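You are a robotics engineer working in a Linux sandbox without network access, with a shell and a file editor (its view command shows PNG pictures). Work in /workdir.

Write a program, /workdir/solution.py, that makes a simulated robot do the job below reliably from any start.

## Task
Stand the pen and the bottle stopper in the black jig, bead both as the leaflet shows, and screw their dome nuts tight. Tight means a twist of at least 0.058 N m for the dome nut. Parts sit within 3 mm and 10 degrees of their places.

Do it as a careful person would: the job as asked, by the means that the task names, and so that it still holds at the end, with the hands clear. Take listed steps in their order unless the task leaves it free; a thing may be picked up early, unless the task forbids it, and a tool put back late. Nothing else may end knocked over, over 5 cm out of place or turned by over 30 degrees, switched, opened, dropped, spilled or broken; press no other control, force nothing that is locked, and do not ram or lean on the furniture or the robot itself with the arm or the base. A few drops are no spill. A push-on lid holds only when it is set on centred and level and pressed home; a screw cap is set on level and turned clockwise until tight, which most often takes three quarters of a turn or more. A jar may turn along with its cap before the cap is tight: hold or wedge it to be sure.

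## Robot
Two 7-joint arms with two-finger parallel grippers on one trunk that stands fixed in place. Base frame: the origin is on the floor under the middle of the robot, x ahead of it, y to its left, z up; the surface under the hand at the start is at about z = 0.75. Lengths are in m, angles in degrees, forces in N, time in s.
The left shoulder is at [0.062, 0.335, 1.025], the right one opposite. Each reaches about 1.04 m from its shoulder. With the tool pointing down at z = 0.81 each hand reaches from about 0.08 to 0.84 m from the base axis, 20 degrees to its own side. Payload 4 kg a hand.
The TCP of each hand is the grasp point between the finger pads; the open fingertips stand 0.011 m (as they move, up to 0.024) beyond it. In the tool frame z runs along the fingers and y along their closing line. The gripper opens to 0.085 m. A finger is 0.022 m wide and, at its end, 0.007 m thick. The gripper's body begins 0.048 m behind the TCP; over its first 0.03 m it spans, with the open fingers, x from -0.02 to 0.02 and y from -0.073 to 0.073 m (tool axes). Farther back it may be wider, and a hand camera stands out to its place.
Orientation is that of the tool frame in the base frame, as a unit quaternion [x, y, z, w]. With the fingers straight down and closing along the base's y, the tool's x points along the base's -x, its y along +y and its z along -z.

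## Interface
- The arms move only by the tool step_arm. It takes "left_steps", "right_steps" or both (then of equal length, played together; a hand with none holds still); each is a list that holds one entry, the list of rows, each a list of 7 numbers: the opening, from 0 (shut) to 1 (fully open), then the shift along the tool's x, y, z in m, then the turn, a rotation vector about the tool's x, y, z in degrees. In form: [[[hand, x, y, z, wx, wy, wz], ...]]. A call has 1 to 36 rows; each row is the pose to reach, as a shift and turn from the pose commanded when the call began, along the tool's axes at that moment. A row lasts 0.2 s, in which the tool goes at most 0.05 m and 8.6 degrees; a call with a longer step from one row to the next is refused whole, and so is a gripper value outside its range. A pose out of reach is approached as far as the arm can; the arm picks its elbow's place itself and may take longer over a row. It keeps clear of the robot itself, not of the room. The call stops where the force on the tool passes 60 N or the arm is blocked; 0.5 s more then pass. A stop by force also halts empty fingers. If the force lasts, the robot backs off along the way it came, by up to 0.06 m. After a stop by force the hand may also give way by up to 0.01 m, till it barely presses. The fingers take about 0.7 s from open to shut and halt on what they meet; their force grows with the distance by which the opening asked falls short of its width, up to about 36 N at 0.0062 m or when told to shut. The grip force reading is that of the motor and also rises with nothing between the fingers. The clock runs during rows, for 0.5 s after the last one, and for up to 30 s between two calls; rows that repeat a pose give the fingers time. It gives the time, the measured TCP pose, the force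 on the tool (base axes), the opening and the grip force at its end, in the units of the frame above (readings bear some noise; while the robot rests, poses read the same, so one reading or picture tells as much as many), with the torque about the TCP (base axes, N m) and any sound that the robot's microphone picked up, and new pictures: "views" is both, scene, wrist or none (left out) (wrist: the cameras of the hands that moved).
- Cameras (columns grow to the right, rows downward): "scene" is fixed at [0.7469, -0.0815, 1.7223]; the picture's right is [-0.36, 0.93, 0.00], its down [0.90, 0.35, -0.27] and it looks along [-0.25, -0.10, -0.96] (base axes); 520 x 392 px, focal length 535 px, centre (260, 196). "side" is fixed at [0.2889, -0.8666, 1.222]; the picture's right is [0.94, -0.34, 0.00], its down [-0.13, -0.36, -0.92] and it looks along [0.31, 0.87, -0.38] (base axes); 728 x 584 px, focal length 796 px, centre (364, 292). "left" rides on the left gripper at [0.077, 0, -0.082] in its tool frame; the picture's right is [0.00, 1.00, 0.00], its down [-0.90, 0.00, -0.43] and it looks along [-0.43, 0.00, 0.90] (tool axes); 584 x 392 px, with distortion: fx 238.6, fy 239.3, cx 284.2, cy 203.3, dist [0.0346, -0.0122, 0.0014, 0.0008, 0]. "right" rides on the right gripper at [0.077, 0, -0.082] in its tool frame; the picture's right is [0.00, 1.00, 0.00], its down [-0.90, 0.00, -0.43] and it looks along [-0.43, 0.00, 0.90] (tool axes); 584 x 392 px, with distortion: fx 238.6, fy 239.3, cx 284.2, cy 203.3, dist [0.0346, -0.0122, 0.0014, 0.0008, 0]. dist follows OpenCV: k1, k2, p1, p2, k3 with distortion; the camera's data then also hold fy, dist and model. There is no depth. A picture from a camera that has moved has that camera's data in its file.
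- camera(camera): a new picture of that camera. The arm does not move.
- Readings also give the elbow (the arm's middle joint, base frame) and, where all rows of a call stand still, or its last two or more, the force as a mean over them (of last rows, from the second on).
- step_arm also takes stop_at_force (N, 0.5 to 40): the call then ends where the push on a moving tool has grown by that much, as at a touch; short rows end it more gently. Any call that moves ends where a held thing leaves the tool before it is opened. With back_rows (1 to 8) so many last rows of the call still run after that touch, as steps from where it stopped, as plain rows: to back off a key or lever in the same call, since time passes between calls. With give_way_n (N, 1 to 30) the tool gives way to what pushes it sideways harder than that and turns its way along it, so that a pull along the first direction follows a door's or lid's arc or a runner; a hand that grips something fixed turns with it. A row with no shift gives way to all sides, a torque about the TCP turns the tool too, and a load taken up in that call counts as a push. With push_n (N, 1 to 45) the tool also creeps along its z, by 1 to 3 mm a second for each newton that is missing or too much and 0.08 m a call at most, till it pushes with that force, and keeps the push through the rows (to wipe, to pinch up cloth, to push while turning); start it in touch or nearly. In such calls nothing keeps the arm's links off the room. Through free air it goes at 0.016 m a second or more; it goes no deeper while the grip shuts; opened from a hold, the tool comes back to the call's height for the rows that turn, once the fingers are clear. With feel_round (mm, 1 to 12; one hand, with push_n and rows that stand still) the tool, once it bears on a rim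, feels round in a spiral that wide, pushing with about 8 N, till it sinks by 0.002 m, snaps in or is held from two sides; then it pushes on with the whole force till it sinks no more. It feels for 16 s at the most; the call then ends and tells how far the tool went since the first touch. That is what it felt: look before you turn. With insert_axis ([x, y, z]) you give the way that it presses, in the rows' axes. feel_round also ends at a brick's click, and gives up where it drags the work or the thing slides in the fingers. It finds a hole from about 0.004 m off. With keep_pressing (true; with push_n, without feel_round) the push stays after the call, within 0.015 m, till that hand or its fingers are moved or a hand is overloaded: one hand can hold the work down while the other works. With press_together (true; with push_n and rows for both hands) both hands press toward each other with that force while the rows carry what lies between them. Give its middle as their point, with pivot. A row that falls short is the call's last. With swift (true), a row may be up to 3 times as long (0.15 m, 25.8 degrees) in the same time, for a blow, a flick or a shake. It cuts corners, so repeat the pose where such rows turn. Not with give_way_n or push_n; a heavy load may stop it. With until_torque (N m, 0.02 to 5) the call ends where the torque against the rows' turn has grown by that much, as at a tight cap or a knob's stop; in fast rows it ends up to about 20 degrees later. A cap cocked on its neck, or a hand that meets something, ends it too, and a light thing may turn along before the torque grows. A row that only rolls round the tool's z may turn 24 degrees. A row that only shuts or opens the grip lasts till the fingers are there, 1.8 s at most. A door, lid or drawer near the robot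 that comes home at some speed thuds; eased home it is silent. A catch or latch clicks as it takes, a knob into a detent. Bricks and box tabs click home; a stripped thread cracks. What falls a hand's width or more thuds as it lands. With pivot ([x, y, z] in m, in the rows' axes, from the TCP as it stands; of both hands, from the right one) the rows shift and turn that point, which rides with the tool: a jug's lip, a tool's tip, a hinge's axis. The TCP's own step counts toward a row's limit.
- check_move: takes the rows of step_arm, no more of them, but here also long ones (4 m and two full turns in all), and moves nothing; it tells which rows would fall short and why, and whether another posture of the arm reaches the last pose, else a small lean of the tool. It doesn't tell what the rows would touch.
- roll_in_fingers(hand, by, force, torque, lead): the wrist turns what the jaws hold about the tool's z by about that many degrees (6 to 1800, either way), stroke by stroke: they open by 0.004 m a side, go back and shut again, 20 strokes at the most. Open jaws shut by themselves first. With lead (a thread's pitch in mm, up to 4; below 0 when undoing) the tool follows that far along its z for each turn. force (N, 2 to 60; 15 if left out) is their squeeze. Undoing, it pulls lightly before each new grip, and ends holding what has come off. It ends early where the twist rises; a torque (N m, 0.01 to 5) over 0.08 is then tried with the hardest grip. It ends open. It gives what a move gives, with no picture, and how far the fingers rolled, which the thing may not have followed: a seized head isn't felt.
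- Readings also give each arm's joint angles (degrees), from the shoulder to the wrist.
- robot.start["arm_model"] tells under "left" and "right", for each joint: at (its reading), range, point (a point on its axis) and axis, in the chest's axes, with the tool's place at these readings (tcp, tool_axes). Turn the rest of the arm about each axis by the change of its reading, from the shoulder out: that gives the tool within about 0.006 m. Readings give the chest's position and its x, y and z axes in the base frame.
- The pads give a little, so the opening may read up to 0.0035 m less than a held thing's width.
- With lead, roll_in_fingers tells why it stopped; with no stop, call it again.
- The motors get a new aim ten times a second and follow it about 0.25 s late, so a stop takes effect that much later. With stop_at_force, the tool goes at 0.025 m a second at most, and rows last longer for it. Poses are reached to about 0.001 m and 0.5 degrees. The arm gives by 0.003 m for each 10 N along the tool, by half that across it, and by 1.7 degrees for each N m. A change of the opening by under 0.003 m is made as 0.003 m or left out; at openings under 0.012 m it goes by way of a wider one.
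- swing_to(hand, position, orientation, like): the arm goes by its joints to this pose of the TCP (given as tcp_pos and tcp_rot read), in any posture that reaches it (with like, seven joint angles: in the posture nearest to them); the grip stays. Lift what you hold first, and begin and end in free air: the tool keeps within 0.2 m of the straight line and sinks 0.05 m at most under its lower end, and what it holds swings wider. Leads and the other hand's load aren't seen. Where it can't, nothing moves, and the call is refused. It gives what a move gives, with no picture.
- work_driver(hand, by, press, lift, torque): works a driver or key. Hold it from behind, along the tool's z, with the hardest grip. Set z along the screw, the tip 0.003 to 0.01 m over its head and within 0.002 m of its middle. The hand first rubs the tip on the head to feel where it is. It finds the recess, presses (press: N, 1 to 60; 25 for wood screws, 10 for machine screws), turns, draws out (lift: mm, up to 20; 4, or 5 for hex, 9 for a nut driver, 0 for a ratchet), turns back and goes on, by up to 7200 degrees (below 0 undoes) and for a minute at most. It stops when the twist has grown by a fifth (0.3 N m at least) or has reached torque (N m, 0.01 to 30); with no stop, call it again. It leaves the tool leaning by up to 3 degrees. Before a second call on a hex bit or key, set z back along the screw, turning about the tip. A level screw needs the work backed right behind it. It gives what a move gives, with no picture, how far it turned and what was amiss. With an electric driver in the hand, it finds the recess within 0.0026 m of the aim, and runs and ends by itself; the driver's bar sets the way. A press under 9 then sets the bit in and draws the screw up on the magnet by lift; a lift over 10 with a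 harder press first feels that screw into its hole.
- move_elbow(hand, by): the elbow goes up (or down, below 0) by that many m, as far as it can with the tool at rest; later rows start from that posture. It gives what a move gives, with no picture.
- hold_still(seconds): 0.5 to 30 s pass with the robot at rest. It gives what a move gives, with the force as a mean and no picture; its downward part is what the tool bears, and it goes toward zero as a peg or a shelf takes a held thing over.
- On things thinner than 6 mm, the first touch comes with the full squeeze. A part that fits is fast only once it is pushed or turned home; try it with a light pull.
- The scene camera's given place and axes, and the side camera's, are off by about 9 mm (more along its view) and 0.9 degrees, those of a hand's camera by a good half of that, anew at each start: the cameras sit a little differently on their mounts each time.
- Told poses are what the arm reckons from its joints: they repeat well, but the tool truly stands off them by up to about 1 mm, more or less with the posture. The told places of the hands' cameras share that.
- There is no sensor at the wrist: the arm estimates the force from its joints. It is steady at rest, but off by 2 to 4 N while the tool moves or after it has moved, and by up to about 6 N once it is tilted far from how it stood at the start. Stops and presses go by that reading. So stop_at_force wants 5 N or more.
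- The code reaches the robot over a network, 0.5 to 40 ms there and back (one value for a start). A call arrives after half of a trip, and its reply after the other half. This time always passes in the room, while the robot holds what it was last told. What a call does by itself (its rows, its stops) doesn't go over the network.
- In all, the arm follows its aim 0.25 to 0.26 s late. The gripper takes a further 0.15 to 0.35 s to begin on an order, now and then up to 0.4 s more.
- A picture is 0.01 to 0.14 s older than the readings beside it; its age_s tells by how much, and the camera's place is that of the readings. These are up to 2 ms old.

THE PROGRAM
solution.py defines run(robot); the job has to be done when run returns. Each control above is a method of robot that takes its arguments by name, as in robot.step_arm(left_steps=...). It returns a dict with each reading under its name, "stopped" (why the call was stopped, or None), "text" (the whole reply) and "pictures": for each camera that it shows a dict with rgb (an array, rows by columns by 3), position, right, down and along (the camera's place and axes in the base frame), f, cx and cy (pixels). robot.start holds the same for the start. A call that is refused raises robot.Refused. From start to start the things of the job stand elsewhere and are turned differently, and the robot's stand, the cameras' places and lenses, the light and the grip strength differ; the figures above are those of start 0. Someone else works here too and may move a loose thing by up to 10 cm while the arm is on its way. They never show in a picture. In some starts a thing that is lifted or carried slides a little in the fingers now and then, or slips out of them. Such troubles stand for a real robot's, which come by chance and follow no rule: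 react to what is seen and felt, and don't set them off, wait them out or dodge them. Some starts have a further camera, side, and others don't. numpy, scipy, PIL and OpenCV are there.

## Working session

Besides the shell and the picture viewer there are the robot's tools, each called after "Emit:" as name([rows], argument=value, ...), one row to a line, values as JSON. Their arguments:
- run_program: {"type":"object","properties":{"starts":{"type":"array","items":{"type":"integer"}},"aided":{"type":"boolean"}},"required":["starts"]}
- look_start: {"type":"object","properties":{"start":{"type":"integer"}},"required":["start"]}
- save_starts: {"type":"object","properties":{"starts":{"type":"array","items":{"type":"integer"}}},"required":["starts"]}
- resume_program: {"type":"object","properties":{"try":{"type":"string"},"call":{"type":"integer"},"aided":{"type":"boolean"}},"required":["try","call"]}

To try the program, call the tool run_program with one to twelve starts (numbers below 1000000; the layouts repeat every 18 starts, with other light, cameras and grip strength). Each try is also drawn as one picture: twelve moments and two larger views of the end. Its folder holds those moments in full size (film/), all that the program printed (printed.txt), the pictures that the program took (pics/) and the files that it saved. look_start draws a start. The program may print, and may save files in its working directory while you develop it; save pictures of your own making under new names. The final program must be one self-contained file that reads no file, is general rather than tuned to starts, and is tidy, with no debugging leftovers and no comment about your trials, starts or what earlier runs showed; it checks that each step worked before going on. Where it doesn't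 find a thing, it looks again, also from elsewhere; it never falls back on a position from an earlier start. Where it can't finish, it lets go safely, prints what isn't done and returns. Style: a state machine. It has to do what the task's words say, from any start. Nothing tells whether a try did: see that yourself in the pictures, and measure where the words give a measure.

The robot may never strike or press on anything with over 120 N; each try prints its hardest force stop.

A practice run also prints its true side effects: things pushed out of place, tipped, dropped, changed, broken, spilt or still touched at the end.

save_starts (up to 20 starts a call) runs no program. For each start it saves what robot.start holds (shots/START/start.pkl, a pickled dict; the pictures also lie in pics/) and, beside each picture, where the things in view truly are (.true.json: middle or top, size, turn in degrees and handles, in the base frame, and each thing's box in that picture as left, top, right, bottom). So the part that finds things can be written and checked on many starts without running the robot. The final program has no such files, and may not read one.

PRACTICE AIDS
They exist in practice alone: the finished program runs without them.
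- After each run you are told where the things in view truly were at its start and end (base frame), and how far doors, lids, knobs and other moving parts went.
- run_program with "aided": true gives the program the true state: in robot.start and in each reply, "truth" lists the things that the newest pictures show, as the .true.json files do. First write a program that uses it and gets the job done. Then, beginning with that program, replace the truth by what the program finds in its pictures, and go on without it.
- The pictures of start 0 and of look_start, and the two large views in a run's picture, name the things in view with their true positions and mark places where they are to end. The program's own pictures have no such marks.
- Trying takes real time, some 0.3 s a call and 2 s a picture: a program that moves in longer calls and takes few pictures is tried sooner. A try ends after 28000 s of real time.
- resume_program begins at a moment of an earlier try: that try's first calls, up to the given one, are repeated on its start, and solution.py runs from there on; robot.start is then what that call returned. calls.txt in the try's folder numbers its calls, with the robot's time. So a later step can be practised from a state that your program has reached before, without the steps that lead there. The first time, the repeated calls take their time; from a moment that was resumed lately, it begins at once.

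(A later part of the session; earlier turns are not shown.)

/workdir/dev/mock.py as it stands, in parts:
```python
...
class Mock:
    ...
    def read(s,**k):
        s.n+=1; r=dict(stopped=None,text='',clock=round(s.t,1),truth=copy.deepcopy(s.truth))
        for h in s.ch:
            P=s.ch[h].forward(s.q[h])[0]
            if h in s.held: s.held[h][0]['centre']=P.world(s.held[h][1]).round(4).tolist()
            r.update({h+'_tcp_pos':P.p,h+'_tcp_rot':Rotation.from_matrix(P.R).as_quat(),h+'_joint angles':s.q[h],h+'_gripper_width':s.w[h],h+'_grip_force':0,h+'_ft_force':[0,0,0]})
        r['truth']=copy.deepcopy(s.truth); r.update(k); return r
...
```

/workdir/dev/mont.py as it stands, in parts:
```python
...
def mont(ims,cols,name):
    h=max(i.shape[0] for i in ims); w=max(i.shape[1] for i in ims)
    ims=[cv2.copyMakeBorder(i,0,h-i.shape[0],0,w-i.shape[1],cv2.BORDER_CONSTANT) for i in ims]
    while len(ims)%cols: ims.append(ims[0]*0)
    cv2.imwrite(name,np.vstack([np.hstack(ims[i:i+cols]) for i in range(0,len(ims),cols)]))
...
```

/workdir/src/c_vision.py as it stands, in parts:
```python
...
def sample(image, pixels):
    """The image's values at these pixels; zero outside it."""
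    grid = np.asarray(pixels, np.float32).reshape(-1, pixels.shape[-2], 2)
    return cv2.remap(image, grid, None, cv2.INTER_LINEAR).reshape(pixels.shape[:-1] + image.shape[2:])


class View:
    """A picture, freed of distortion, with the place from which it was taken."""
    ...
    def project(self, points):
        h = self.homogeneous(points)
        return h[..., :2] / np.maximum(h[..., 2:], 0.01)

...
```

```bash
cd /workdir && cat dev/job0.py; cat dev/v0.py
```

```text
import pickle
class Job:
    def __init__(s, robot):
        s.link=Link(robot); s.bench=Bench(); s.arms=[Arm(s.link,s.bench,n) for n in ('left','right')]; s.arms[0].partner,s.arms[1].partner=s.arms[::-1]; s.log=[]; s.truth=robot.start.get('truth',[]); s.n=0
        s.calls=[]
        call=s.link.call
        def logged(control,**a):
            r=call(control,**a)
            if r.get('truth'): s.truth=r['truth']
            s.calls.append((control,{k:v for k,v in a.items() if not k.endswith('_steps')},{k:v for k,v in r.items() if k not in('pictures','arm_model')}))
            x=' | '.join(l for l in r['text'].split('\n') if l and not l.startswith(('clock','left_','right_','chest','left joints','right joints')))
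            if x and 'changed by as much' not in x and not x.startswith('fingers rolled'): print('   !',r['clock'],x[:200])
            return r
        s.link.call=logged
    def snap(s,cam,tag):
        r=s.link.robot.camera(camera=cam)
        if r.get('truth'): s.truth=r['truth']
        s.log.append(dict(tag=tag,cam=cam,pic=r['pictures'][cam],read={k:v for k,v in s.link.readings.items() if k not in('pictures','arm_model','truth')},truth=r.get('truth'),beads={n:list(p.beads) for n,p in s.bench.posts.items()}))
    def save(s):
        pickle.dump(dict(log=s.log,calls=s.calls),open('log.pkl','wb'))
    def kind(s,t):
        for k in SHAPES:
            if k in t['name']: return k
    def things(s,kind): return [t for t in s.truth if s.kind(t)==kind]
    def use(s,arm):
        for o in s.arms:
            if o is not arm: o.retire()
    def other(s,arm): return s.arms[1-s.arms.index(arm)]
    def nearest(s,kind,p):
        return min(s.things(kind),key=lambda t:np.linalg.norm(np.array(t['centre'])-p),default=None)
    def inhand(s,arm,kind,tag):
        t=s.nearest(kind,arm.pose.p)
        if t: print('   ',tag,s.link.readings['clock'],(arm.pose.local(t['centre'])*1000).round(1),'tilt',t['tilt'],'w',arm.width)
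        return t
    def survey(s):
        t=s.things('pen')[0]; c=np.array(t['centre'])+[-0.081,-0.005,0]
        s.bench.set_jig(c,0)
        for a in s.arms: a.retire()
        for a in s.arms:
            s.use(a); side=a.chain.side
            p=Pose(at(c+[-0.06,0.10*side,0],CRUISE),lean(0,20)); R=lean(a.heading(c),20)
            q=Pose.putting([0,0,FINGERTIP],at(c,MAT+0.08)-0.04*unit(flat(R[:,0])),R)
            a.enter([p,q]); s.snap(a.name,'survey'); a.glide(q.raised_to(CRUISE),q,opening=0.035); s.snap(a.name,'sockets')
    def stand(s,name):
        post=s.bench.posts[name]; k=post.socket; a=s.arms[1]; o=s.other(a)
        if name=='pen': a.retire()
        W=Pose.putting([0,0,0.16],at(s.bench.posts['pen'].place,MAT+0.04),lean(-55,68))
        try:
            if name=='pen': o.enter([W.raised_to(CRUISE),W])
            o.glide(W)
        except Trouble as e: print(e)
        def see():
            t=s.things(name)[0]
            return Thing(name,np.array(t['centre'])+[0,SHAPES[name].length/2,0],-EY)
        th=see(); best=[]
        G=np.array([-PAD+k.bite*0.707,0,FINGERTIP-k.bite*0.707])
        for roll,hd in product((0,-8,8,-15,15),(40,20,60)):
            R0=turn(th.axis,roll)@lean(bearing(-th.axis),45); R1=align(th.axis,EZ)@R0; R1=turn(EZ,hd-bearing(R1[:,2]))@R1
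            P=Pose.putting(G,th.base+th.axis*k.grasp,R0); Q=Pose.putting(G,at(post.place,k.top+k.grasp),R1)
            path=[P.raised_to(CRUISE),P,P.raised_to(CRUISE),Q.raised_to(CRUISE+0.01),Q.moved(-EZ*0.04)]
            if min(a.chain.slack(x) for x in path)>0 and a.postures(path): break
        else: raise Trouble('no grasp')
        print(name,'roll',roll,'hd',hd)
        op=k.girth+0.02
        a.opening=op; a.enter(path)
        a.glide(Pose(P.p+[0,0,0.07],R0)); s.snap(a.name,'lying '+name)
        th2=see()
        if np.linalg.norm(th2.base-th.base)>0.003: print('MOVED',s.things(name)); s.snap('scene','moved')
        P=Pose.putting(G,th2.base+th2.axis*k.grasp,R0)
        a.glide(P.moved(EZ*0.025)); s.snap(a.name,'lying2 '+name); a.feel(P); a.grip(0); s.inhand(a,name,'grip'); s.snap(a.name,'grip '+name)
        a.glide(P.moved(EZ*0.02),step=0.01); a.glide(P.raised_to(CRUISE)); s.inhand(a,name,'up'); a.glide(Q.raised_to(CRUISE+0.01)); s.inhand(a,name,'turned')
        if a.width<0.005: print('LOST',s.things(name)); s.snap('scene','lost'); raise Trouble('lost')
        a.glide(Q.moved(EZ*0.03)); a.settle(Q.moved(EZ*0.008)); t=s.inhand(a,name,'over'); s.snap(a.name,'over '+name)
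        s.snap(o.name,'watch '+name)
        depth=min(k.top-k.foot+0.001,k.grasp-0.0156-0.0015)
        touched=a.feel(Q.moved(-EZ*depth),10); print('    in',touched,((a.pose.p-Q.p)*1000).round(1),s.things(name)[0]['centre'],s.things(name)[0]['tilt'])
        a.grip(op); s.snap(o.name,'watch2 '+name); t=s.things(name)[0]; print('    stood',t['centre'],t['tilt'],t['foot_top_z'])
        post.stands=True
        B=a.pose.moved(-R1[:,2]*0.06); a.glide(B); s.snap(a.name,'stood '+name); a.glide(B.raised_to(CRUISE+0.01))
        a.glide(Pose(at(B.p,CRUISE+0.01),R0))
    def bead(s,name,kind):
        post=s.bench.posts[name]; shape=SHAPES[kind]
        for attempt in range(3):
            c=[t for t in s.things(kind) if t['centre'][2]<0.80 and t['centre'][2]>0.74 and t['tilt']<10]
            if not c:
                for a in s.arms: a.retire()
                s.snap('scene','search')
                c=[t for t in s.things(kind) if t['centre'][2]<0.80 and t['centre'][2]>0.74 and t['tilt']<10]
                if not c: print('NO',kind,s.things(kind)); return
            opts=[]; op=shape.width+0.014
            for t,a,tilt in product(c,s.arms,(20,27)):
                foot=at(t['centre'],s.bench.ground(np.array(t['centre'])))
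                R=lean(a.heading(foot),tilt); G=R.T@(R@[-PAD,0,FINGERTIP]+unit(flat(R[:,0]))*0.005-EZ*0.0012); P=Pose.putting(G,foot,R)
                if a.chain.slack(P.raised_to(CRUISE))<0: continue
                for dh in (0,10,-10,20,-20,30,-30):
                    Q=Pose.putting(G,at(post.place,post.tip),lean(a.heading(post.place)+dh,tilt))
                    if a.chain.slack(Q.raised_to(CRUISE))<0: continue
                    gap=s.bench.clearance([Q,Q.moved(EZ*(post.seat-post.tip)/2),Q.moved(EZ*(post.seat-post.tip))],op,[post])
                    opts.append((np.linalg.norm(flat(foot-a.chain.shoulder))+0.3*np.linalg.norm(flat(foot-post.place))+0.02*(tilt-20)+0.002*abs(dh)-20*min(gap,0.015)+0.05*(np.linalg.norm(a.pose.p-a.home.p)<0.02),t,a,P,Q,G,gap,dh,tilt))
            _,t,a,P,Q,G,gap,dh,tilt=min(opts,key=lambda o:o[0])
            print(name,kind,a.name,t['centre'],'gap',round(gap,3),dh,tilt)
            s.use(a); a.opening=op; fw=unit(flat(P.R[:,0]))
            a.enter([P.raised_to(CRUISE),P,P.raised_to(CRUISE),Q.raised_to(CRUISE),Q])
            a.glide(P.moved(EZ*0.035-fw*0.025)); s.snap(a.name,'hover '+kind)
            t2=s.nearest(kind,np.array(t['centre']))
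            if t2 is None or np.linalg.norm(np.array(t2['centre'])-t['centre'])>0.003:
                print('MOVED',t2); a.rise(); s.snap(a.name,'moved'); continue
            a.glide(P.moved(EZ*0.018)); a.feel(P); a.grip(0); s.inhand(a,kind,'grip')
            if a.width<0.005: print('EMPTY',s.things(kind)); a.grip(op); a.rise(); s.snap(a.name,'empty'); continue
            fw=unit(flat(Q.R[:,0])); sd=Q.R[:,1]; H=Q.moved(EZ*0.012-fw*0.022)
            ok=a.glide(P.moved(EZ*0.02),P.raised_to(CRUISE),H.raised_to(CRUISE).moved(sd*0.035),H.moved(sd*0.035)); s.inhand(a,kind,'carried')
            if ok:
                s.snap(a.name,f'rodA {name} {kind}'); ok=a.glide(H.moved(-sd*0.035),step=0.025)
            if ok:
                s.snap(a.name,f'rodB {name} {kind}'); ok=a.glide(H,step=0.02)
            if not ok or a.width<0.005:
                print('LOST',s.link.readings['clock'],a.pose.p,a.width,[(t['centre'],t['tilt']) for t in s.things(kind)]); a.grip(op); a.rise(); s.snap(a.name,'lost'); a.retire(); s.snap('scene','lost')
                print('  lies',[(t['centre'],t['tilt']) for t in s.things(kind)]); continue
            s.snap(a.name,f'rodC {name} {kind}'); t=s.inhand(a,kind,'before')
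            off=flat(np.array(t['centre'])-a.pose.world(G)); off*=np.linalg.norm(off)>0.0015
            r=s.things(name)[0]; print('    rod',r['centre'],r['tilt'])
            for o in [0*EX]+[turn(EZ,k*60)@fw*0.0028 for k in (0,3,1,4,2,5)]:
                T=Q.moved(o-off); a.settle(T.moved(EZ*0.005))
                touched=a.feel(T.moved(-EZ*(0.007 if kind!='nut' else 0.0055))); dz=a.pose.p[2]-Q.p[2]
                print('    try',(o*1000).round(1)[:2],touched,round(dz*1000,1))
                if dz<(-0.004 if kind!='nut' else -0.0015): break
                if a.width<0.005: break
                a.glide(a.pose.raised_to(Q.p[2]+0.005))
            else:
                print('NOT ON'); s.snap(a.name,'noton'); a.rise(); a.glide(P.raised_to(CRUISE),P.moved(EZ*0.02)); a.feel(P); a.grip(op); a.rise(); continue
            if kind=='nut':
                T=a.pose.moved(-EZ*0.0005); foot=T.world(G)
                a.glide(*[Pose.putting(G,foot,turn(EZ,-d)@T.R) for d in range(6,49,6)])
            else:
                a.glide(Q.moved(EZ*(post.seat-post.tip+0.002)-off),step=0.005,stop_at_force=8)
            a.grip(op-0.003); t=s.nearest(kind,a.pose.world(G)); print('    end',t['centre'],t['foot_top_z'],t['tilt'])
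            post.beads.append(kind)
            a.glide(a.pose.raised_to(CRUISE)); s.snap(a.name,f'after {name} {kind}'); return
    def tighten(s,name):
        post=s.bench.posts[name]; k=post.socket
        if post.beads[-1:]!=['nut']: return
        a=min(s.arms,key=lambda a:np.linalg.norm(flat(post.place-a.chain.shoulder))); h=s.other(a); s.use(h)
        opts=[]
        for hd,tilt in product((0,10,-10,20,-20,30,-30),(80,75)):
            H=Pose.putting([0,0,0.012],at(post.place,k.hold),lean(hd,tilt)); B=H.moved(-H.R[:,2]*0.05); path=[B.raised_to(CRUISE+0.01),B,H]
            gap=s.bench.clearance([B,H],k.girth+0.025,[post])
            opts.append((0.1*abs(hd-h.heading(post.place))+(80-tilt)-1000*min(gap,0.012),path,hd,tilt,gap))
        for _,path,hd,tilt,gap in sorted(opts,key=lambda o:o[0]):
            if h.postures(path): break
        else: raise Trouble('no hold')
        print('hold',name,h.name,hd,tilt,round(gap,3))
        h.opening=k.girth+0.025; h.enter(path); h.glide(path[1]); s.snap(h.name,'holder '+name); h.glide(path[2].moved(-path[2].R[:,2]*0.02)); h.feel(path[2]); h.grip(0 if name=='pen' else k.girth-0.004); s.snap(h.name,'held '+name)
        print('    held',h.width,h.reading('grip_force'),h.reading('ft_force'),np.round(h.joints))
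        hd=a.heading(post.place)
        for tilt in np.arange(0,8,0.5):
            N=Pose.putting([0,0,FINGERTIP+0.002],at(post.place,post.tip-0.003),lean(hd,tilt))
            if a.chain.slack(N.moved(EZ*0.01))>0: break
        U=Pose.putting([0,0,FINGERTIP],at(post.place,CRUISE-0.01),lean(hd,tilt+4)); a.opening=0.03
        a.enter([U.moved(-0.02*unit(flat(U.R[:,0]))),U,N]); s.snap(a.name,'nut '+name)
        t=s.nearest('nut',at(post.place,post.tip)); print('    nut',t['centre'],t['tilt'],t['foot_top_z'],'lean',tilt)
        N=N.moved(flat(np.array(t['centre'])-post.place)); a.glide(U); a.settle(N); a.grip(0.0115); print('    w',a.width)
        stops=0
        for i in range(8):
            r=s.link.call('roll_in_fingers',hand=a.name,by=1200,force=20,torque=TIGHT,lead=PITCH)
            t=s.nearest('nut',at(post.place,post.tip)); q=s.things(name)[0]
            print('    roll',r['clock'],r['text'].split('\n')[-1][:90],t['foot_top_z'],'rel',(t['yaw']-q['yaw'])%360,'part',q['yaw'],q['tilt'],a.pose.p.round(4))
            stops+='twist' in r['text']
            if stops==3 or t['centre'][2]<0.9: break
        a.opening=0.03; a.grip(0.03); s.snap(h.name,'tight '+name); a.glide(U); a.retire()
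        h.grip(k.girth+0.025); h.glide(path[1]); s.snap(h.name,'final '+name); h.glide(path[0])
    def run(s):
        try:
            s.survey()
            for n in ('pen','stopper'): s.stand(n); s.save()
            for row in LEAFLET:
                for n,k in zip(('pen','stopper'),row): s.bead(n,k); s.save()
            for n in ('pen','stopper'): s.tighten(n); s.save()
            for a in s.arms: a.retire()
            s.snap('scene','end')
        except Trouble as e: print('TROUBLE',e)
        s.save(); print('done',s.link.readings['clock'],'\n'*3)
def run(robot): Job(robot).run()
exec(open('/workdir/src/a_base.py').read()); exec(open('/workdir/src/b_arm.py').read())
import pickle,sys; sys.path.insert(0,'/workdir/dev')
from mont import *
from scipy.optimize import least_squares
_L={}
def log(run):
    if run not in _L: _L[run]=pickle.load(open(f'/workdir/runs/{run}/log.pkl','rb'))['log']
    return _L[run]
def kind(t):
    for k in SHAPES:
        if k in t['name']: return k
exec(open('/workdir/src/c_vision.py').read())
CAL=pickle.load(open('/workdir/dev/calib.pkl','rb'))
def mount_of(x): return Pose(x[:3],Rotation.from_rotvec(x[3:]).as_matrix())
def view(run,i,cal=True,cover=True):
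    l=log(run)[i]; h=l['cam']; r=l['read']
    if h not in('left','right'): return View(l['pic'])
    return View(l['pic'],mount_of(CAL[run,h]) if cal is True else (cal or UNMOVED),Pose(np.array(r[h+'_tcp_pos']),Rotation.from_quat(r[h+'_tcp_rot']).as_matrix()),r[h+'_gripper_width'] if cover else None)
def tagged(run,*pre): return [i for i,l in enumerate(log(run)) if l['tag'].startswith(pre)]
def overlay(v,solids,centre=None,r=25,s=5,label='',dots=True):
    im=np.clip(v.colour[:,:,::-1],0,255).astype(np.uint8)
    if centre is None: x0=y0=0
    else:
        u,w=v.project(centre); x0=int(np.clip(u-r,0,im.shape[1]-2*r)); y0=int(np.clip(w-r,0,im.shape[0]-2*r)); im=im[y0:y0+2*r,x0:x0+2*r]
    im=up(im,s)
    for S in solids:
        P,W=outline(v,S)
        for (a,b),w in zip(v.project(P),W):
            c=(int((a-x0+0.5)*s),int((b-y0+0.5)*s))
            if abs(c[0])<1e4 and abs(c[1])<1e4: cv2.rectangle(im,(c[0]-(s>3),c[1]-(s>3)),c,(0,255,0) if not w[2:].any() else (0,0,255),-1)
    cv2.putText(im,label,(3,14),0,0.45,(0,0,0),3); cv2.putText(im,label,(3,14),0,0.45,(255,255,255),1)
    return im
RUNS=('014_start1','014_start3','014_start8','014_start12')
```

```bash
cd /workdir && for f in t10 t11 t12 t9 t8 t7; do echo "## $f"; cat dev/$f.py; done; cat dev/mock.py dev/mont.py dev/e9.py; ls runs | tail -30; ls shots | head -50
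```

```text
## t10
exec(open('/workdir/dev/v0.py').read())
import time
np.set_printoptions(suppress=True,linewidth=200); ims=[]
def jig_s(v,F,posts):
    S=jig_solids(v,F)
    for s in S[:2]: s.rims=s.rims[:1]
    cover=[Solid(s.cloud,weight=0) for p in posts for s in post_solids(v,p)]
    return cover+S
for run in RUNS[:2]:
  L=log(run); c=flat(np.array([t for t in L[0]['truth'] if kind(t)=='pen'][0]['centre'])+[-0.081,-0.005,0]); F=Pose(c,np.eye(3))
  for i in tagged(run,'rodC'):
    _,pn,k=L[i]['tag'].split()
    if run!=RUNS[0] and pn!='pen': continue
    V=[view(run,j) for j in (i-2,i-1,i)]; t0=time.time()
    posts={n:Post(n,F.world([0,SOCKETS[n].side,0]),True,L[i]['beads'][n]) for n in SOCKETS}
    J,s=refine_frame(V[:2],lambda v,F:jig_s(v,F,posts.values()),F,0.006,0.075); p=posts[pn]; p.place=J.world([0,p.socket.side,0])
    tip,z,sc,cl,d=find_post(V[:2],p); tipC=find_post(V[2:],p)[0]
    t=[t for t in L[i]['truth'] if kind(t)==pn][0]
    print(run[4:],pn,k,'jig',((J.p-c)*1000).round(1)[:2],round(bearing(J.R[:,0]),1),round(s,1),'tip',((tip-p.place)*1000).round(1)[:2],'C',((tipC-tip)*1000).round(1)[:2],'z',round(z*1000,1),round(sc,1),round(cl,1),(d*1000).round(1),'truth',((t['centre']-F.world([0,p.socket.side,0]))*1000).round(1),t['tilt'],round(time.time()-t0,1))
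    ax=unit(tip-at(p.place,p.socket.foot))
    for v in V[:2]: ims.append(overlay(v,[post_solids(v,p,ax)],tip-ax*0.03,26,4,k))
mont(ims,9,'/workdir/v/a.png')
## t11
exec(open('/workdir/dev/v0.py').read())
CAL=pickle.load(open('/workdir/dev/calib2.pkl','rb'))
import time
np.set_printoptions(suppress=True,linewidth=200); ims=[]
def lying(name,frame,h): return Thing(name,frame.world([-SHAPES[name].length/2,0,h]),frame.R[:,0])
def long_solids(v,t):
    S=revolved(v,t.shape,t.base,t.axis)
    return S
for run in RUNS:
  L=log(run); c=flat(np.array([t for t in L[0]['truth'] if kind(t)=='pen'][0]['centre'])+[-0.084,-0.005,0]); T=Pose(c,np.eye(3))
  for name in SOCKETS:
    tr=[t for t in L[0]['truth'] if kind(t)==name][0]; res=[]
    for i in (0,2):
        v=view(run,i); t0=time.time()
        F,s=search_frame(v,lambda v,F:long_solids(v,lying(name,F,MAT+0.018)),c,TRAY,range(0,360,8),0.07)
        res.append((((lying(name,F,MAT+0.018).middle-tr['centre'])*1000).round(1).tolist(),round(bearing(F.R[:,0])),round(float(s),1),round(time.time()-t0,1)))
    i=tagged(run,'lying '+name)
    if not i: continue
    i=i[0]; V=[view(run,i),view(run,i+1)]; th=Thing(name,np.array(tr['centre'])+EY*SHAPES[name].length/2,-EY); m=th.middle
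    x,s=fit(V,lambda v:long_solids(v,th),[EX,EY,EZ,spin(m,EZ,0.07),spin(m,EX,0.07)],0.004)
    print(run[4:],name,res,'close',(x*1000).round(1),round(s,1))
    # hanging
    k=SOCKETS[name]; G=np.array([-PAD+k.bite*0.707,0,FINGERTIP-k.bite*0.707]); ax=lean(90,45).T@-EY; th=Thing(name,G-ax*k.grasp,ax); nrm=np.cross(EY,ax)
    for tag in ('grip ','over '):
      for i in tagged(run,tag+name):
        w=view(run,i); v=w.from_hand(); t=[t for t in L[i]['truth'] if kind(t)==name]
        x,s=fit([v],lambda v:long_solids(v,th),[ax,nrm,spin(th.base+ax*0.04,EY,0.04),EY],(0.012,0.008,0.008,0.001),cells=20000)
        f=pivoted(th,th.base+ax*0.04,EY,np.degrees(x[2]/0.04)); f.base=f.base+x[0]*ax+x[1]*nrm+x[3]*EY
        d=(w.hand.local(t[0]['centre'])-f.middle) if t else np.zeros(3)
        print('     ',tag,(x*1000).round(1),round(s,1),'truth-fit',np.round([d@ax*1000,d@nrm*1000,d[1]*1000],1),t and t[0]['tilt'])
        ims.append(overlay(v,[long_solids(v,f)],f.base+ax*0.045,120,1.5,run[4:]+tag))
mont(ims,5,'/workdir/v/a.png')
## t12
exec(open('/workdir/dev/v0.py').read())
CAL=pickle.load(open('/workdir/dev/calib2.pkl','rb'))
import time
np.set_printoptions(suppress=True,linewidth=200); ims=[]
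def long_solids(v,t):
    S=revolved(v,t.shape,t.base,t.axis)
    for s in S:
        a=((s.cloud.mean(0)-t.base)@t.axis)/MM; lo,hi=t.shape.pieces[1][0][0],t.shape.pieces[1][1][0]
        s.weight=1 if lo<a<hi else 0.5
    return S
for run in RUNS:
  L=log(run); c=flat(np.array([t for t in L[0]['truth'] if kind(t)=='pen'][0]['centre'])+[-0.081,-0.005,0]); T=Pose(c,np.eye(3))
  for name in SOCKETS:
    tr=[t for t in L[0]['truth'] if kind(t)==name][0]; sh=SHAPES[name]; out=[]
    for i in (0,1,2,3):
        v=view(run,i); s=(sh.pieces[1][0][0]+sh.pieces[1][1][0])/2; p=np.array(tr['centre'])+EY*(sh.length/2-s*MM)
        if not v.shows(p)[0]: continue
        px=v.project(np.array([p+EY*d*MM+EX*e*MM for d in(-5,0,5) for e in(-3,0,3)])); r,g,b=np.log((np.median(sample(v.colour,px),0)+8)/(mat_colour(v,T)+8)); out.append(np.round([(r+g+b)/3,r-g,b-g],2).tolist())
    print(run[4:],name,out)
    k=SOCKETS[name]; G=np.array([-PAD+k.bite*0.707,0,FINGERTIP-k.bite*0.707]); ax=lean(90,45).T@-EY
    for i in tagged(run,'over '+name):
        V=[view(run,i),view(run,i+1)]; H=V[0].hand; t=[t for t in L[i]['truth'] if kind(t)==name][0]; V[0].edges=V[0].all_edges
        th=Thing(name,H.world(G-ax*k.grasp),H.R@ax); Y=H.R[:,1]; nrm=np.cross(Y,th.axis); sh_=[]
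        for v in V:
            x,s=fit([v],lambda v:jig_solids(v,T),v.pose.R.T[:2],0.005); v.told=v.told.moved(-x@v.pose.R.T[:2]); sh_.append(((x*1000).round(1).tolist(),round(float(s),1)))
        m=th.base+th.axis*0.04
        x,s=fit(V,lambda v:long_solids(v,th),[th.axis,nrm,spin(m,Y,0.04),Y],(0.012,0.012,0.008,0.002),cells=20000)
        f=pivoted(th,m,Y,np.degrees(x[2]/0.04)); f.base=f.base+x[0]*th.axis+x[1]*nrm+x[3]*Y; d=t['centre']-f.middle
        print('     ',sh_,(x*1000).round(1),round(s,1),'truth-fit',np.round([d@th.axis*1000,d@nrm*1000,d@Y*1000],1),t['tilt'])
        v=V[1]; ims.append(overlay(v,[long_solids(v,f),jig_solids(v,T)],f.base+EZ*0.03,100,2.3,run[4:]))
mont(ims,4,'/workdir/v/a.png')
## t9
exec(open('/workdir/dev/v0.py').read())
CAL=pickle.load(open('/workdir/dev/calib2.pkl','rb'))
import time
np.set_printoptions(suppress=True,linewidth=200); ims=[]
for run in RUNS[:2]+RUNS[3:]:
  L=log(run)
  for i in tagged(run,'rodC'):
    _,pn,k=L[i]['tag'].split(); V=[view(run,j) for j in (i-2,i-1,i)]
    R=lean(0,20); G=R.T@(R@[-PAD,0,FINGERTIP]+EX*0.005-EZ*0.0012); th=Thing(k,G,R.T@EZ); t0=time.time()
    f=find_held(V,th); t=min([t for t in L[i]['truth'] if kind(t)==k],key=lambda t:np.linalg.norm(V[2].hand.p-t['centre']))
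    d=R@(f.middle-V[2].hand.local(t['centre'])); d2=R@(f.middle-th.middle)
    print(run[4:],k,'vs truth',(d*1000).round(1),'vs nominal',(d2*1000).round(1),'tilt',round(angle_between(f.axis,th.axis)*np.sign((R@f.axis)[0])),t['tilt'],round(f.score,1),round(time.time()-t0,1))
    v=V[2].from_hand(); ims.append(overlay(v,[held_solids(v,f)],f.middle,25,4,k))
mont(ims,10,'/workdir/v/a.png')
## t8
exec(open('/workdir/dev/v0.py').read())
np.set_printoptions(suppress=True,linewidth=200)
ims=[]
for run in RUNS:
  L=log(run)
  for h in ('left','right'):
    idx=[i for i in tagged(run,'sockets','hover') if L[i]['cam']==h][:4]; out=[]
    for i in idx:
        v=view(run,i,cover=False); w=L[i]['read'][h+'_gripper_width']/2; H=v.hand
        def S(v,x=np.zeros(5)): return [Solid(H.world([[PAD,s*(w+y+x[2+(y>0)])+x[0],z+(x[1] if z>0 else x[4])] for y in (0,0.0065) for z in (0.0237,-0.0138)])) for s in (1,-1)]
        loc=H.local; Y=H.R[:,1]; Z=H.R[:,2]
        fz=lambda p:((loc(p)[:,2:]+0.0138)/0.0375); fy=lambda p:(abs(loc(p)[:,1:2])-w)/0.0065; sg=lambda p:np.sign(loc(p)[:,1:2])
        x,s=fit([v],S,[Y,lambda p:fz(p)*Z,lambda p:sg(p)*(1-fy(p))*Y,lambda p:sg(p)*fy(p)*Y,lambda p:(1-fz(p))*Z],(0.002,0.004,0.0015,0.002,0.003),cells=20000,spacing=1)
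        out.append(np.r_[w*2000,x*1000,s].round(1).tolist())
        if i==idx[0]: ims.append(overlay(v,[S(v,x)],H.world([PAD,0,0.005]),60,4,run+h))
    print(run,h,*out)
mont(ims,4,'/workdir/v/a.png')
## t7
exec(open('/workdir/dev/v0.py').read())
import time
np.set_printoptions(suppress=True,linewidth=200); out={}
for run in RUNS:
  L=log(run); c=flat(np.array([t for t in L[0]['truth'] if kind(t)=='pen'][0]['centre'])+[-0.084,-0.005,0]); T=Pose(c,np.eye(3))
  for h in ('left','right'):
    idx=[i for i in tagged(run,'sockets','hover','after') if L[i]['cam']==h]
    w=L[idx[0]]['read'][h+'_gripper_width']; V=[view(run,i,False) for i in (idx[0],idx[0]-1)]
    V[1].all_edges=V[1].all_edges*0
    t0=time.time(); m,n,e,s,f=calibrate(V,w,T); ref=view(run,idx[0])
    p=ref.hand.world([-0.004,0,0.02]); q=V[0].on_level(ref.project(p),p[2]); out[run,h]=np.r_[m.p,np.radians(rotvec(m.R))]
    print(run,h,n,round(e,2),round(s,1),f.round(1),round(time.time()-t0,1),(m.p*1000-CAL[run,h][:3]*1000).round(1),(rotvec(m.R)-np.degrees(CAL[run,h][3:])).round(2),'at grasp',((q-p)*1000).round(1))
pickle.dump(out,open('/workdir/dev/calib2.pkl','wb'))
"""kinematic stand-in for the robot: no pictures, no physics"""
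import pickle,json,sys,copy
src=open('/workdir/solution.py').read(); exec(src)
class Refused(Exception): pass
class Mock:
    Refused=Refused
    def __init__(s,n):
        s.start=pickle.load(open(f'/workdir/shots/{n}/start.pkl','rb')); s.t=0; s.n=0
        s.ch={h:Chain(s.start,h) for h in('left','right')}; s.q={h:np.array(s.start[h+'_joint angles'],float) for h in s.ch}; s.w={h:0.085 for h in s.ch}
        T={}
        for f in ('scene','left','right','side'):
            try:
                d=json.load(open(f'/workdir/shots/{n}/pics/000_{f}.true.json')); d=d['things']
                for t in d: T[(t['name'],tuple(t['centre']))]=t
            except FileNotFoundError: pass
        s.truth=list(T.values()); s.held={}; s.start['truth']=s.truth; s.minm=99; s.swings=0
        for t in s.truth: t['tilt']=0
    def read(s,**k):
        s.n+=1; r=dict(stopped=None,text='',clock=round(s.t,1),truth=copy.deepcopy(s.truth))
        for h in s.ch:
            P=s.ch[h].forward(s.q[h])[0]
            if h in s.held: s.held[h][0]['centre']=P.world(s.held[h][1]).round(4).tolist()
            r.update({h+'_tcp_pos':P.p,h+'_tcp_rot':Rotation.from_matrix(P.R).as_quat(),h+'_joint angles':s.q[h],h+'_gripper_width':s.w[h],h+'_grip_force':0,h+'_ft_force':[0,0,0]})
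        r['truth']=copy.deepcopy(s.truth); r.update(k); return r
    def step_arm(s,left_steps=None,right_steps=None,**o):
        h='left' if left_steps else 'right'; rows=(left_steps or right_steps)[0]; assert len(rows)<=36
        P=s.ch[h].forward(s.q[h])[0]; last=P
        for r in rows:
            Q=Pose(P.world(r[1:4]),P.R@Rotation.from_rotvec(r[4:],degrees=True).as_matrix())
            assert np.linalg.norm(Q.p-last.p)<=0.05 and np.linalg.norm(rotvec(last.R.T@Q.R))<=8.6
            s.t+=max(0.2,np.linalg.norm(Q.p-last.p)/0.025 if 'stop_at_force' in o else 0); last=Q
            q=s.ch[h].follow(Q,s.q[h]); assert q is not None,'reach'
            m=np.minimum(q-s.ch[h].limits[:,0],s.ch[h].limits[:,1]-q).min(); s.minm=min(s.minm,m); assert m>0,('limit',q)
            s.q[h]=q
        w=rows[-1][0]*0.085; s.t+=0.5
        t=min(s.truth,key=lambda t:np.linalg.norm(Q.world([0,0,0.015])-t['centre']))
        if w<0.005 and s.w[h]>0.02 and h not in s.held and Q.p[2]<0.83: s.held[h]=(t,Q.local(t['centre']))
        if w>0.02: s.held.pop(h,None)
        s.w[h]=max(w,0.012)
        return s.read()
    def swing_to(s,hand,position,orientation,like):
        s.t+=1+np.abs(s.q[hand]-like).max()/40; s.q[hand]=np.array(like); s.swings+=1; return s.read()
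    def roll_in_fingers(s,**k): return s.read(text='twist')
    def camera(s,camera): return dict(pictures={camera:None},truth=copy.deepcopy(s.truth))
if __name__=='__main__':
    import io,contextlib,os; os.chdir('/tmp')
    for n in map(int,sys.argv[1:]):
        m=Mock(n); b=io.StringIO()
        try:
            with contextlib.redirect_stdout(b): run(m)
        except Exception as e: print(b.getvalue()[-600:]); import traceback; traceback.print_exc()
        L=b.getvalue().split('\n')
        print(n,'t',round(m.t),'calls',m.n,'swings',m.swings,'margin',round(m.minm),[l for l in L if l.startswith(('TROUBLE','NO','hold','pen roll','stopper roll','the '))], 'gap',min([float(l.split('gap ')[1].split()[0]) for l in L if 'gap ' in l]+[9]),[l.split()[-1] for l in L if 'lean' in l])
        if len(sys.argv)==2: print('\n'.join(l for l in L if not l.startswith('  ')))
import pickle,cv2,numpy as np,sys
def mont(ims,cols,name):
    h=max(i.shape[0] for i in ims); w=max(i.shape[1] for i in ims)
    ims=[cv2.copyMakeBorder(i,0,h-i.shape[0],0,w-i.shape[1],cv2.BORDER_CONSTANT) for i in ims]
    while len(ims)%cols: ims.append(ims[0]*0)
    cv2.imwrite(name,np.vstack([np.hstack(ims[i:i+cols]) for i in range(0,len(ims),cols)]))
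def up(im,s): return cv2.resize(np.ascontiguousarray(im),None,fx=s,fy=s,interpolation=cv2.INTER_CUBIC)
def grid(im,o0,o1,step,d=0.005,s0=1,s1=1):
    # cols: coordinate o0+s0*j*step ; rows o1+s1*i*step
    im=np.ascontiguousarray(im).copy(); h,w=im.shape[:2]
    for k in range(int(np.floor(min(o0,o0+s0*w*step)/d)),int(np.ceil(max(o0,o0+s0*w*step)/d))+1):
        j=int(round((k*d-o0)/step*s0)); big=k%2==0
        cv2.line(im,(j,0),(j,14 if big else 7),(0,0,255),1); cv2.line(im,(j,h),(j,h-10),(0,0,255),1)
        if big: cv2.putText(im,f'{k*d*1000:.0f}',(j-12,26),0,0.4,(255,0,0),1)
        for m in range(int(np.floor(min(o1,o1+s1*h*step)/d)),int(np.ceil(max(o1,o1+s1*h*step)/d))+1):
            i=int(round((m*d-o1)/step*s1)); cv2.circle(im,(j,i),1,(0,255,0),-1)
    for m in range(int(np.floor(min(o1,o1+s1*h*step)/d)),int(np.ceil(max(o1,o1+s1*h*step)/d))+1):
        i=int(round((m*d-o1)/step*s1))
        if m%2==0: cv2.putText(im,f'{m*d*1000:.0f}',(0,i+4),0,0.4,(255,0,0),1)
    return im

def run(robot):
    s=Job(robot); name='stopper'
    t=s.things('pen')[0]; c=np.array(t['centre'])+[-0.081,-0.005,0]; s.bench.set_jig(c,0)
    for a in s.arms: a.retire()
    post=s.bench.posts[name]; k=post.socket; t=s.things(name)[0]
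    th=Thing(name,np.array(t['centre'])+[0,SHAPES[name].length/2,0],-EY)
    G=np.array([-PAD+k.bite*0.707,0,FINGERTIP-k.bite*0.707])
    R0=lean(90,45); R1=align(th.axis,EZ)@R0; R1=turn(EZ,40-bearing(R1[:,2]))@R1
    P=Pose.putting(G,th.base+th.axis*(k.grasp+0.001),R0); Q=Pose.putting(G,at(post.place,k.top+k.grasp+0.001),R1)
    path=[P.raised_to(CRUISE),P,P.raised_to(CRUISE),Q.raised_to(CRUISE+0.01),Q.moved(-EZ*0.04)]
    a.opening=0.045; a.enter(path); a.glide(P.moved(EZ*0.025)); a.settle(P); a.grip(0); a.glide(P.moved(EZ*0.02),step=0.01); a.glide(*path[2:4]); a.glide(Q.moved(EZ*0.03)); s.snap('right','x')
    def pr(tag):
        t=s.things(name)[0]; print(tag,s.link.readings['clock'],((a.pose.p-Q.p)*1000).round(1),a.reading('ft_force'),((np.array(t['centre'])-flat(post.place))*1000).round(1).tolist(),t['tilt'])
    for o,f in [((0,0),14),((1.5,1),6),((-2,2),6)]:
        T=Q.moved(np.array([*o,0])*MM); a.glide(T.moved(EZ*0.002),step=0.01); a.settle(T.moved(EZ*0.002)); a.feel(T.moved(-EZ*0.047),f); pr(o)
        for i in range(3):
            z=a.pose.p[2]
            a.play([np.zeros(6)]*3,push_n=10,feel_round=2,insert_axis=(a.pose.R.T@-EZ).tolist()); pr('  felt')
            if z-a.pose.p[2]<0.0007: break
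        if o[0]!=-2: a.glide(a.pose.raised_to(Q.p[2]),step=0.004,stop_at_force=8); pr('  out')
    a.grip(0.045); pr('open'); a.glide(a.pose.moved(-R1[:,2]*0.06)); s.snap('right','z'); s.save()
002_start5
003_start0
004_start0
005_start0
006_start0
007_start0
008_start0
009_start0
010_start0
011_start0
012_start0
013_start0
014_start1
014_start12
014_start3
014_start8
015_start12
015_start5
016_start12
016_start3
016_start7
0
1
10
11
12
13
14
15
16
17
2
3
4
5
6
7
8
9
```

View /workdir/start0/pics/000_scene.png

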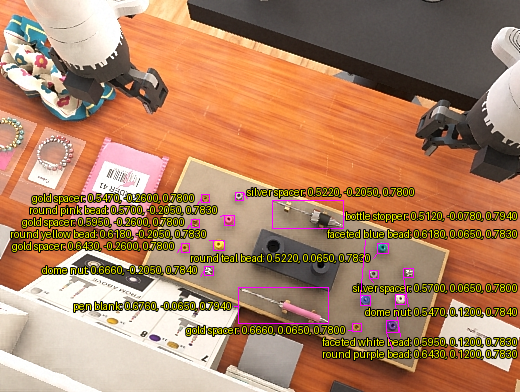

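```bash
cd /workdir && ls shots/0 shots/0/pics; cat shots/0/pics/000_scene.true.json | head -c 1500; ls v | head -50; cat > dev/t14.py <<'E'
exec(open('/workdir/dev/v0.py').read())
import json
ims=[]
for n in range(18):
    s=pickle.load(open(f'/workdir/shots/{n}/start.pkl','rb')); v=View(s['pictures']['scene'])
    T=json.load(open(f'/workdir/shots/{n}/pics/000_scene.true.json'))['things']
    p=[t for t in T if 'pen' in t['name']]
    if not p: ims.append(np.zeros((10,10,3),np.uint8)); continue
    c=np.array(p[0]['centre'])+[-0.084,-0.005,0]
    y,x=np.meshgrid(np.arange(-0.45,0.05,0.0015),np.arange(0.0,0.3,0.0015))
    im=sample(v.colour,v.project(np.stack([x+c[0],y+c[1],0*x+0.752],-1)))
    ims.append(np.clip(im[:,:,::-1],0,255).astype(np.uint8))
mont(ims,5,'/workdir/v/a.png')
E
python dev/t14.py
```

```text
shots/0:
pics
start.pkl

shots/0/pics:
000_left.json
000_left.png
000_left.true.json
000_right.json
000_right.png
000_right.true.json
000_scene.json
000_scene.png
000_scene.true.json
000_side.json
000_side.png
000_side.true.json
{"time_s": 0.0, "things": [{"name": "pen blank", "centre": [0.676, -0.065, 0.794], "size": [0.011, 0.011, 0.16], "yaw": 0.0, "tilt": 90, "foot_top_z": [0.788, 0.8], "box": [238, 287, 328, 323]}, {"name": "round pink bead", "centre": [0.57, -0.205, 0.783], "size": [0.019, 0.019, 0.015], "yaw": -90.0, "tilt": 0, "foot_top_z": [0.776, 0.791], "box": [224, 215, 234, 225]}, {"name": "gold spacer", "centre": [0.666, 0.065, 0.78], "size": [0.014, 0.014, 0.008], "yaw": -90.0, "tilt": 0, "foot_top_z": [0.776, 0.784], "box": [352, 323, 361, 331]}, {"name": "faceted white bead", "centre": [0.595, 0.12, 0.783], "size": [0.017, 0.017, 0.014], "yaw": -90.0, "tilt": 0, "foot_top_z": [0.776, 0.79], "box": [395, 294, 405, 304]}, {"name": "gold spacer",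 "centre": [0.547, -0.26, 0.78], "size": [0.014, 0.014, 0.008], "yaw": -90.0, "tilt": 0, "foot_top_z": [0.776, 0.784], "box": [201, 194, 209, 202]}, {"name": "round purple bead", "centre": [0.643, 0.12, 0.783], "size": [0.019, 0.019, 0.015], "yaw": -90.0, "tilt": 0, "foot_top_z": [0.776, 0.791], "box": [386, 320, 398, 332]}, {"name": "silver spacer", "centre": [0.522, -0.205, 0.78], "size": [0.014, 0.014, 0.008], "yaw": -90.0, "tilt": 0, "foot_top_z": [0.776, 0.784], "box": [235, 192, 243, 200]}, {"name": "bottle stopper", "centre": [0.512, -0.078, 0.794], "size": [0.025, 0.025, 0.132], "yaw": -177.0, "tilt": 90, "foot_top_z": [0.781, 0.807], "box": [272, 200, 343, 228]}, {"name": "silver spacer", "centre": [0.57, 0.065, 0.78], "size": [0.014, 0a.png
b.png
c.png
corr0r.npy
scenes0.png
scenes1.png
sides.png
```

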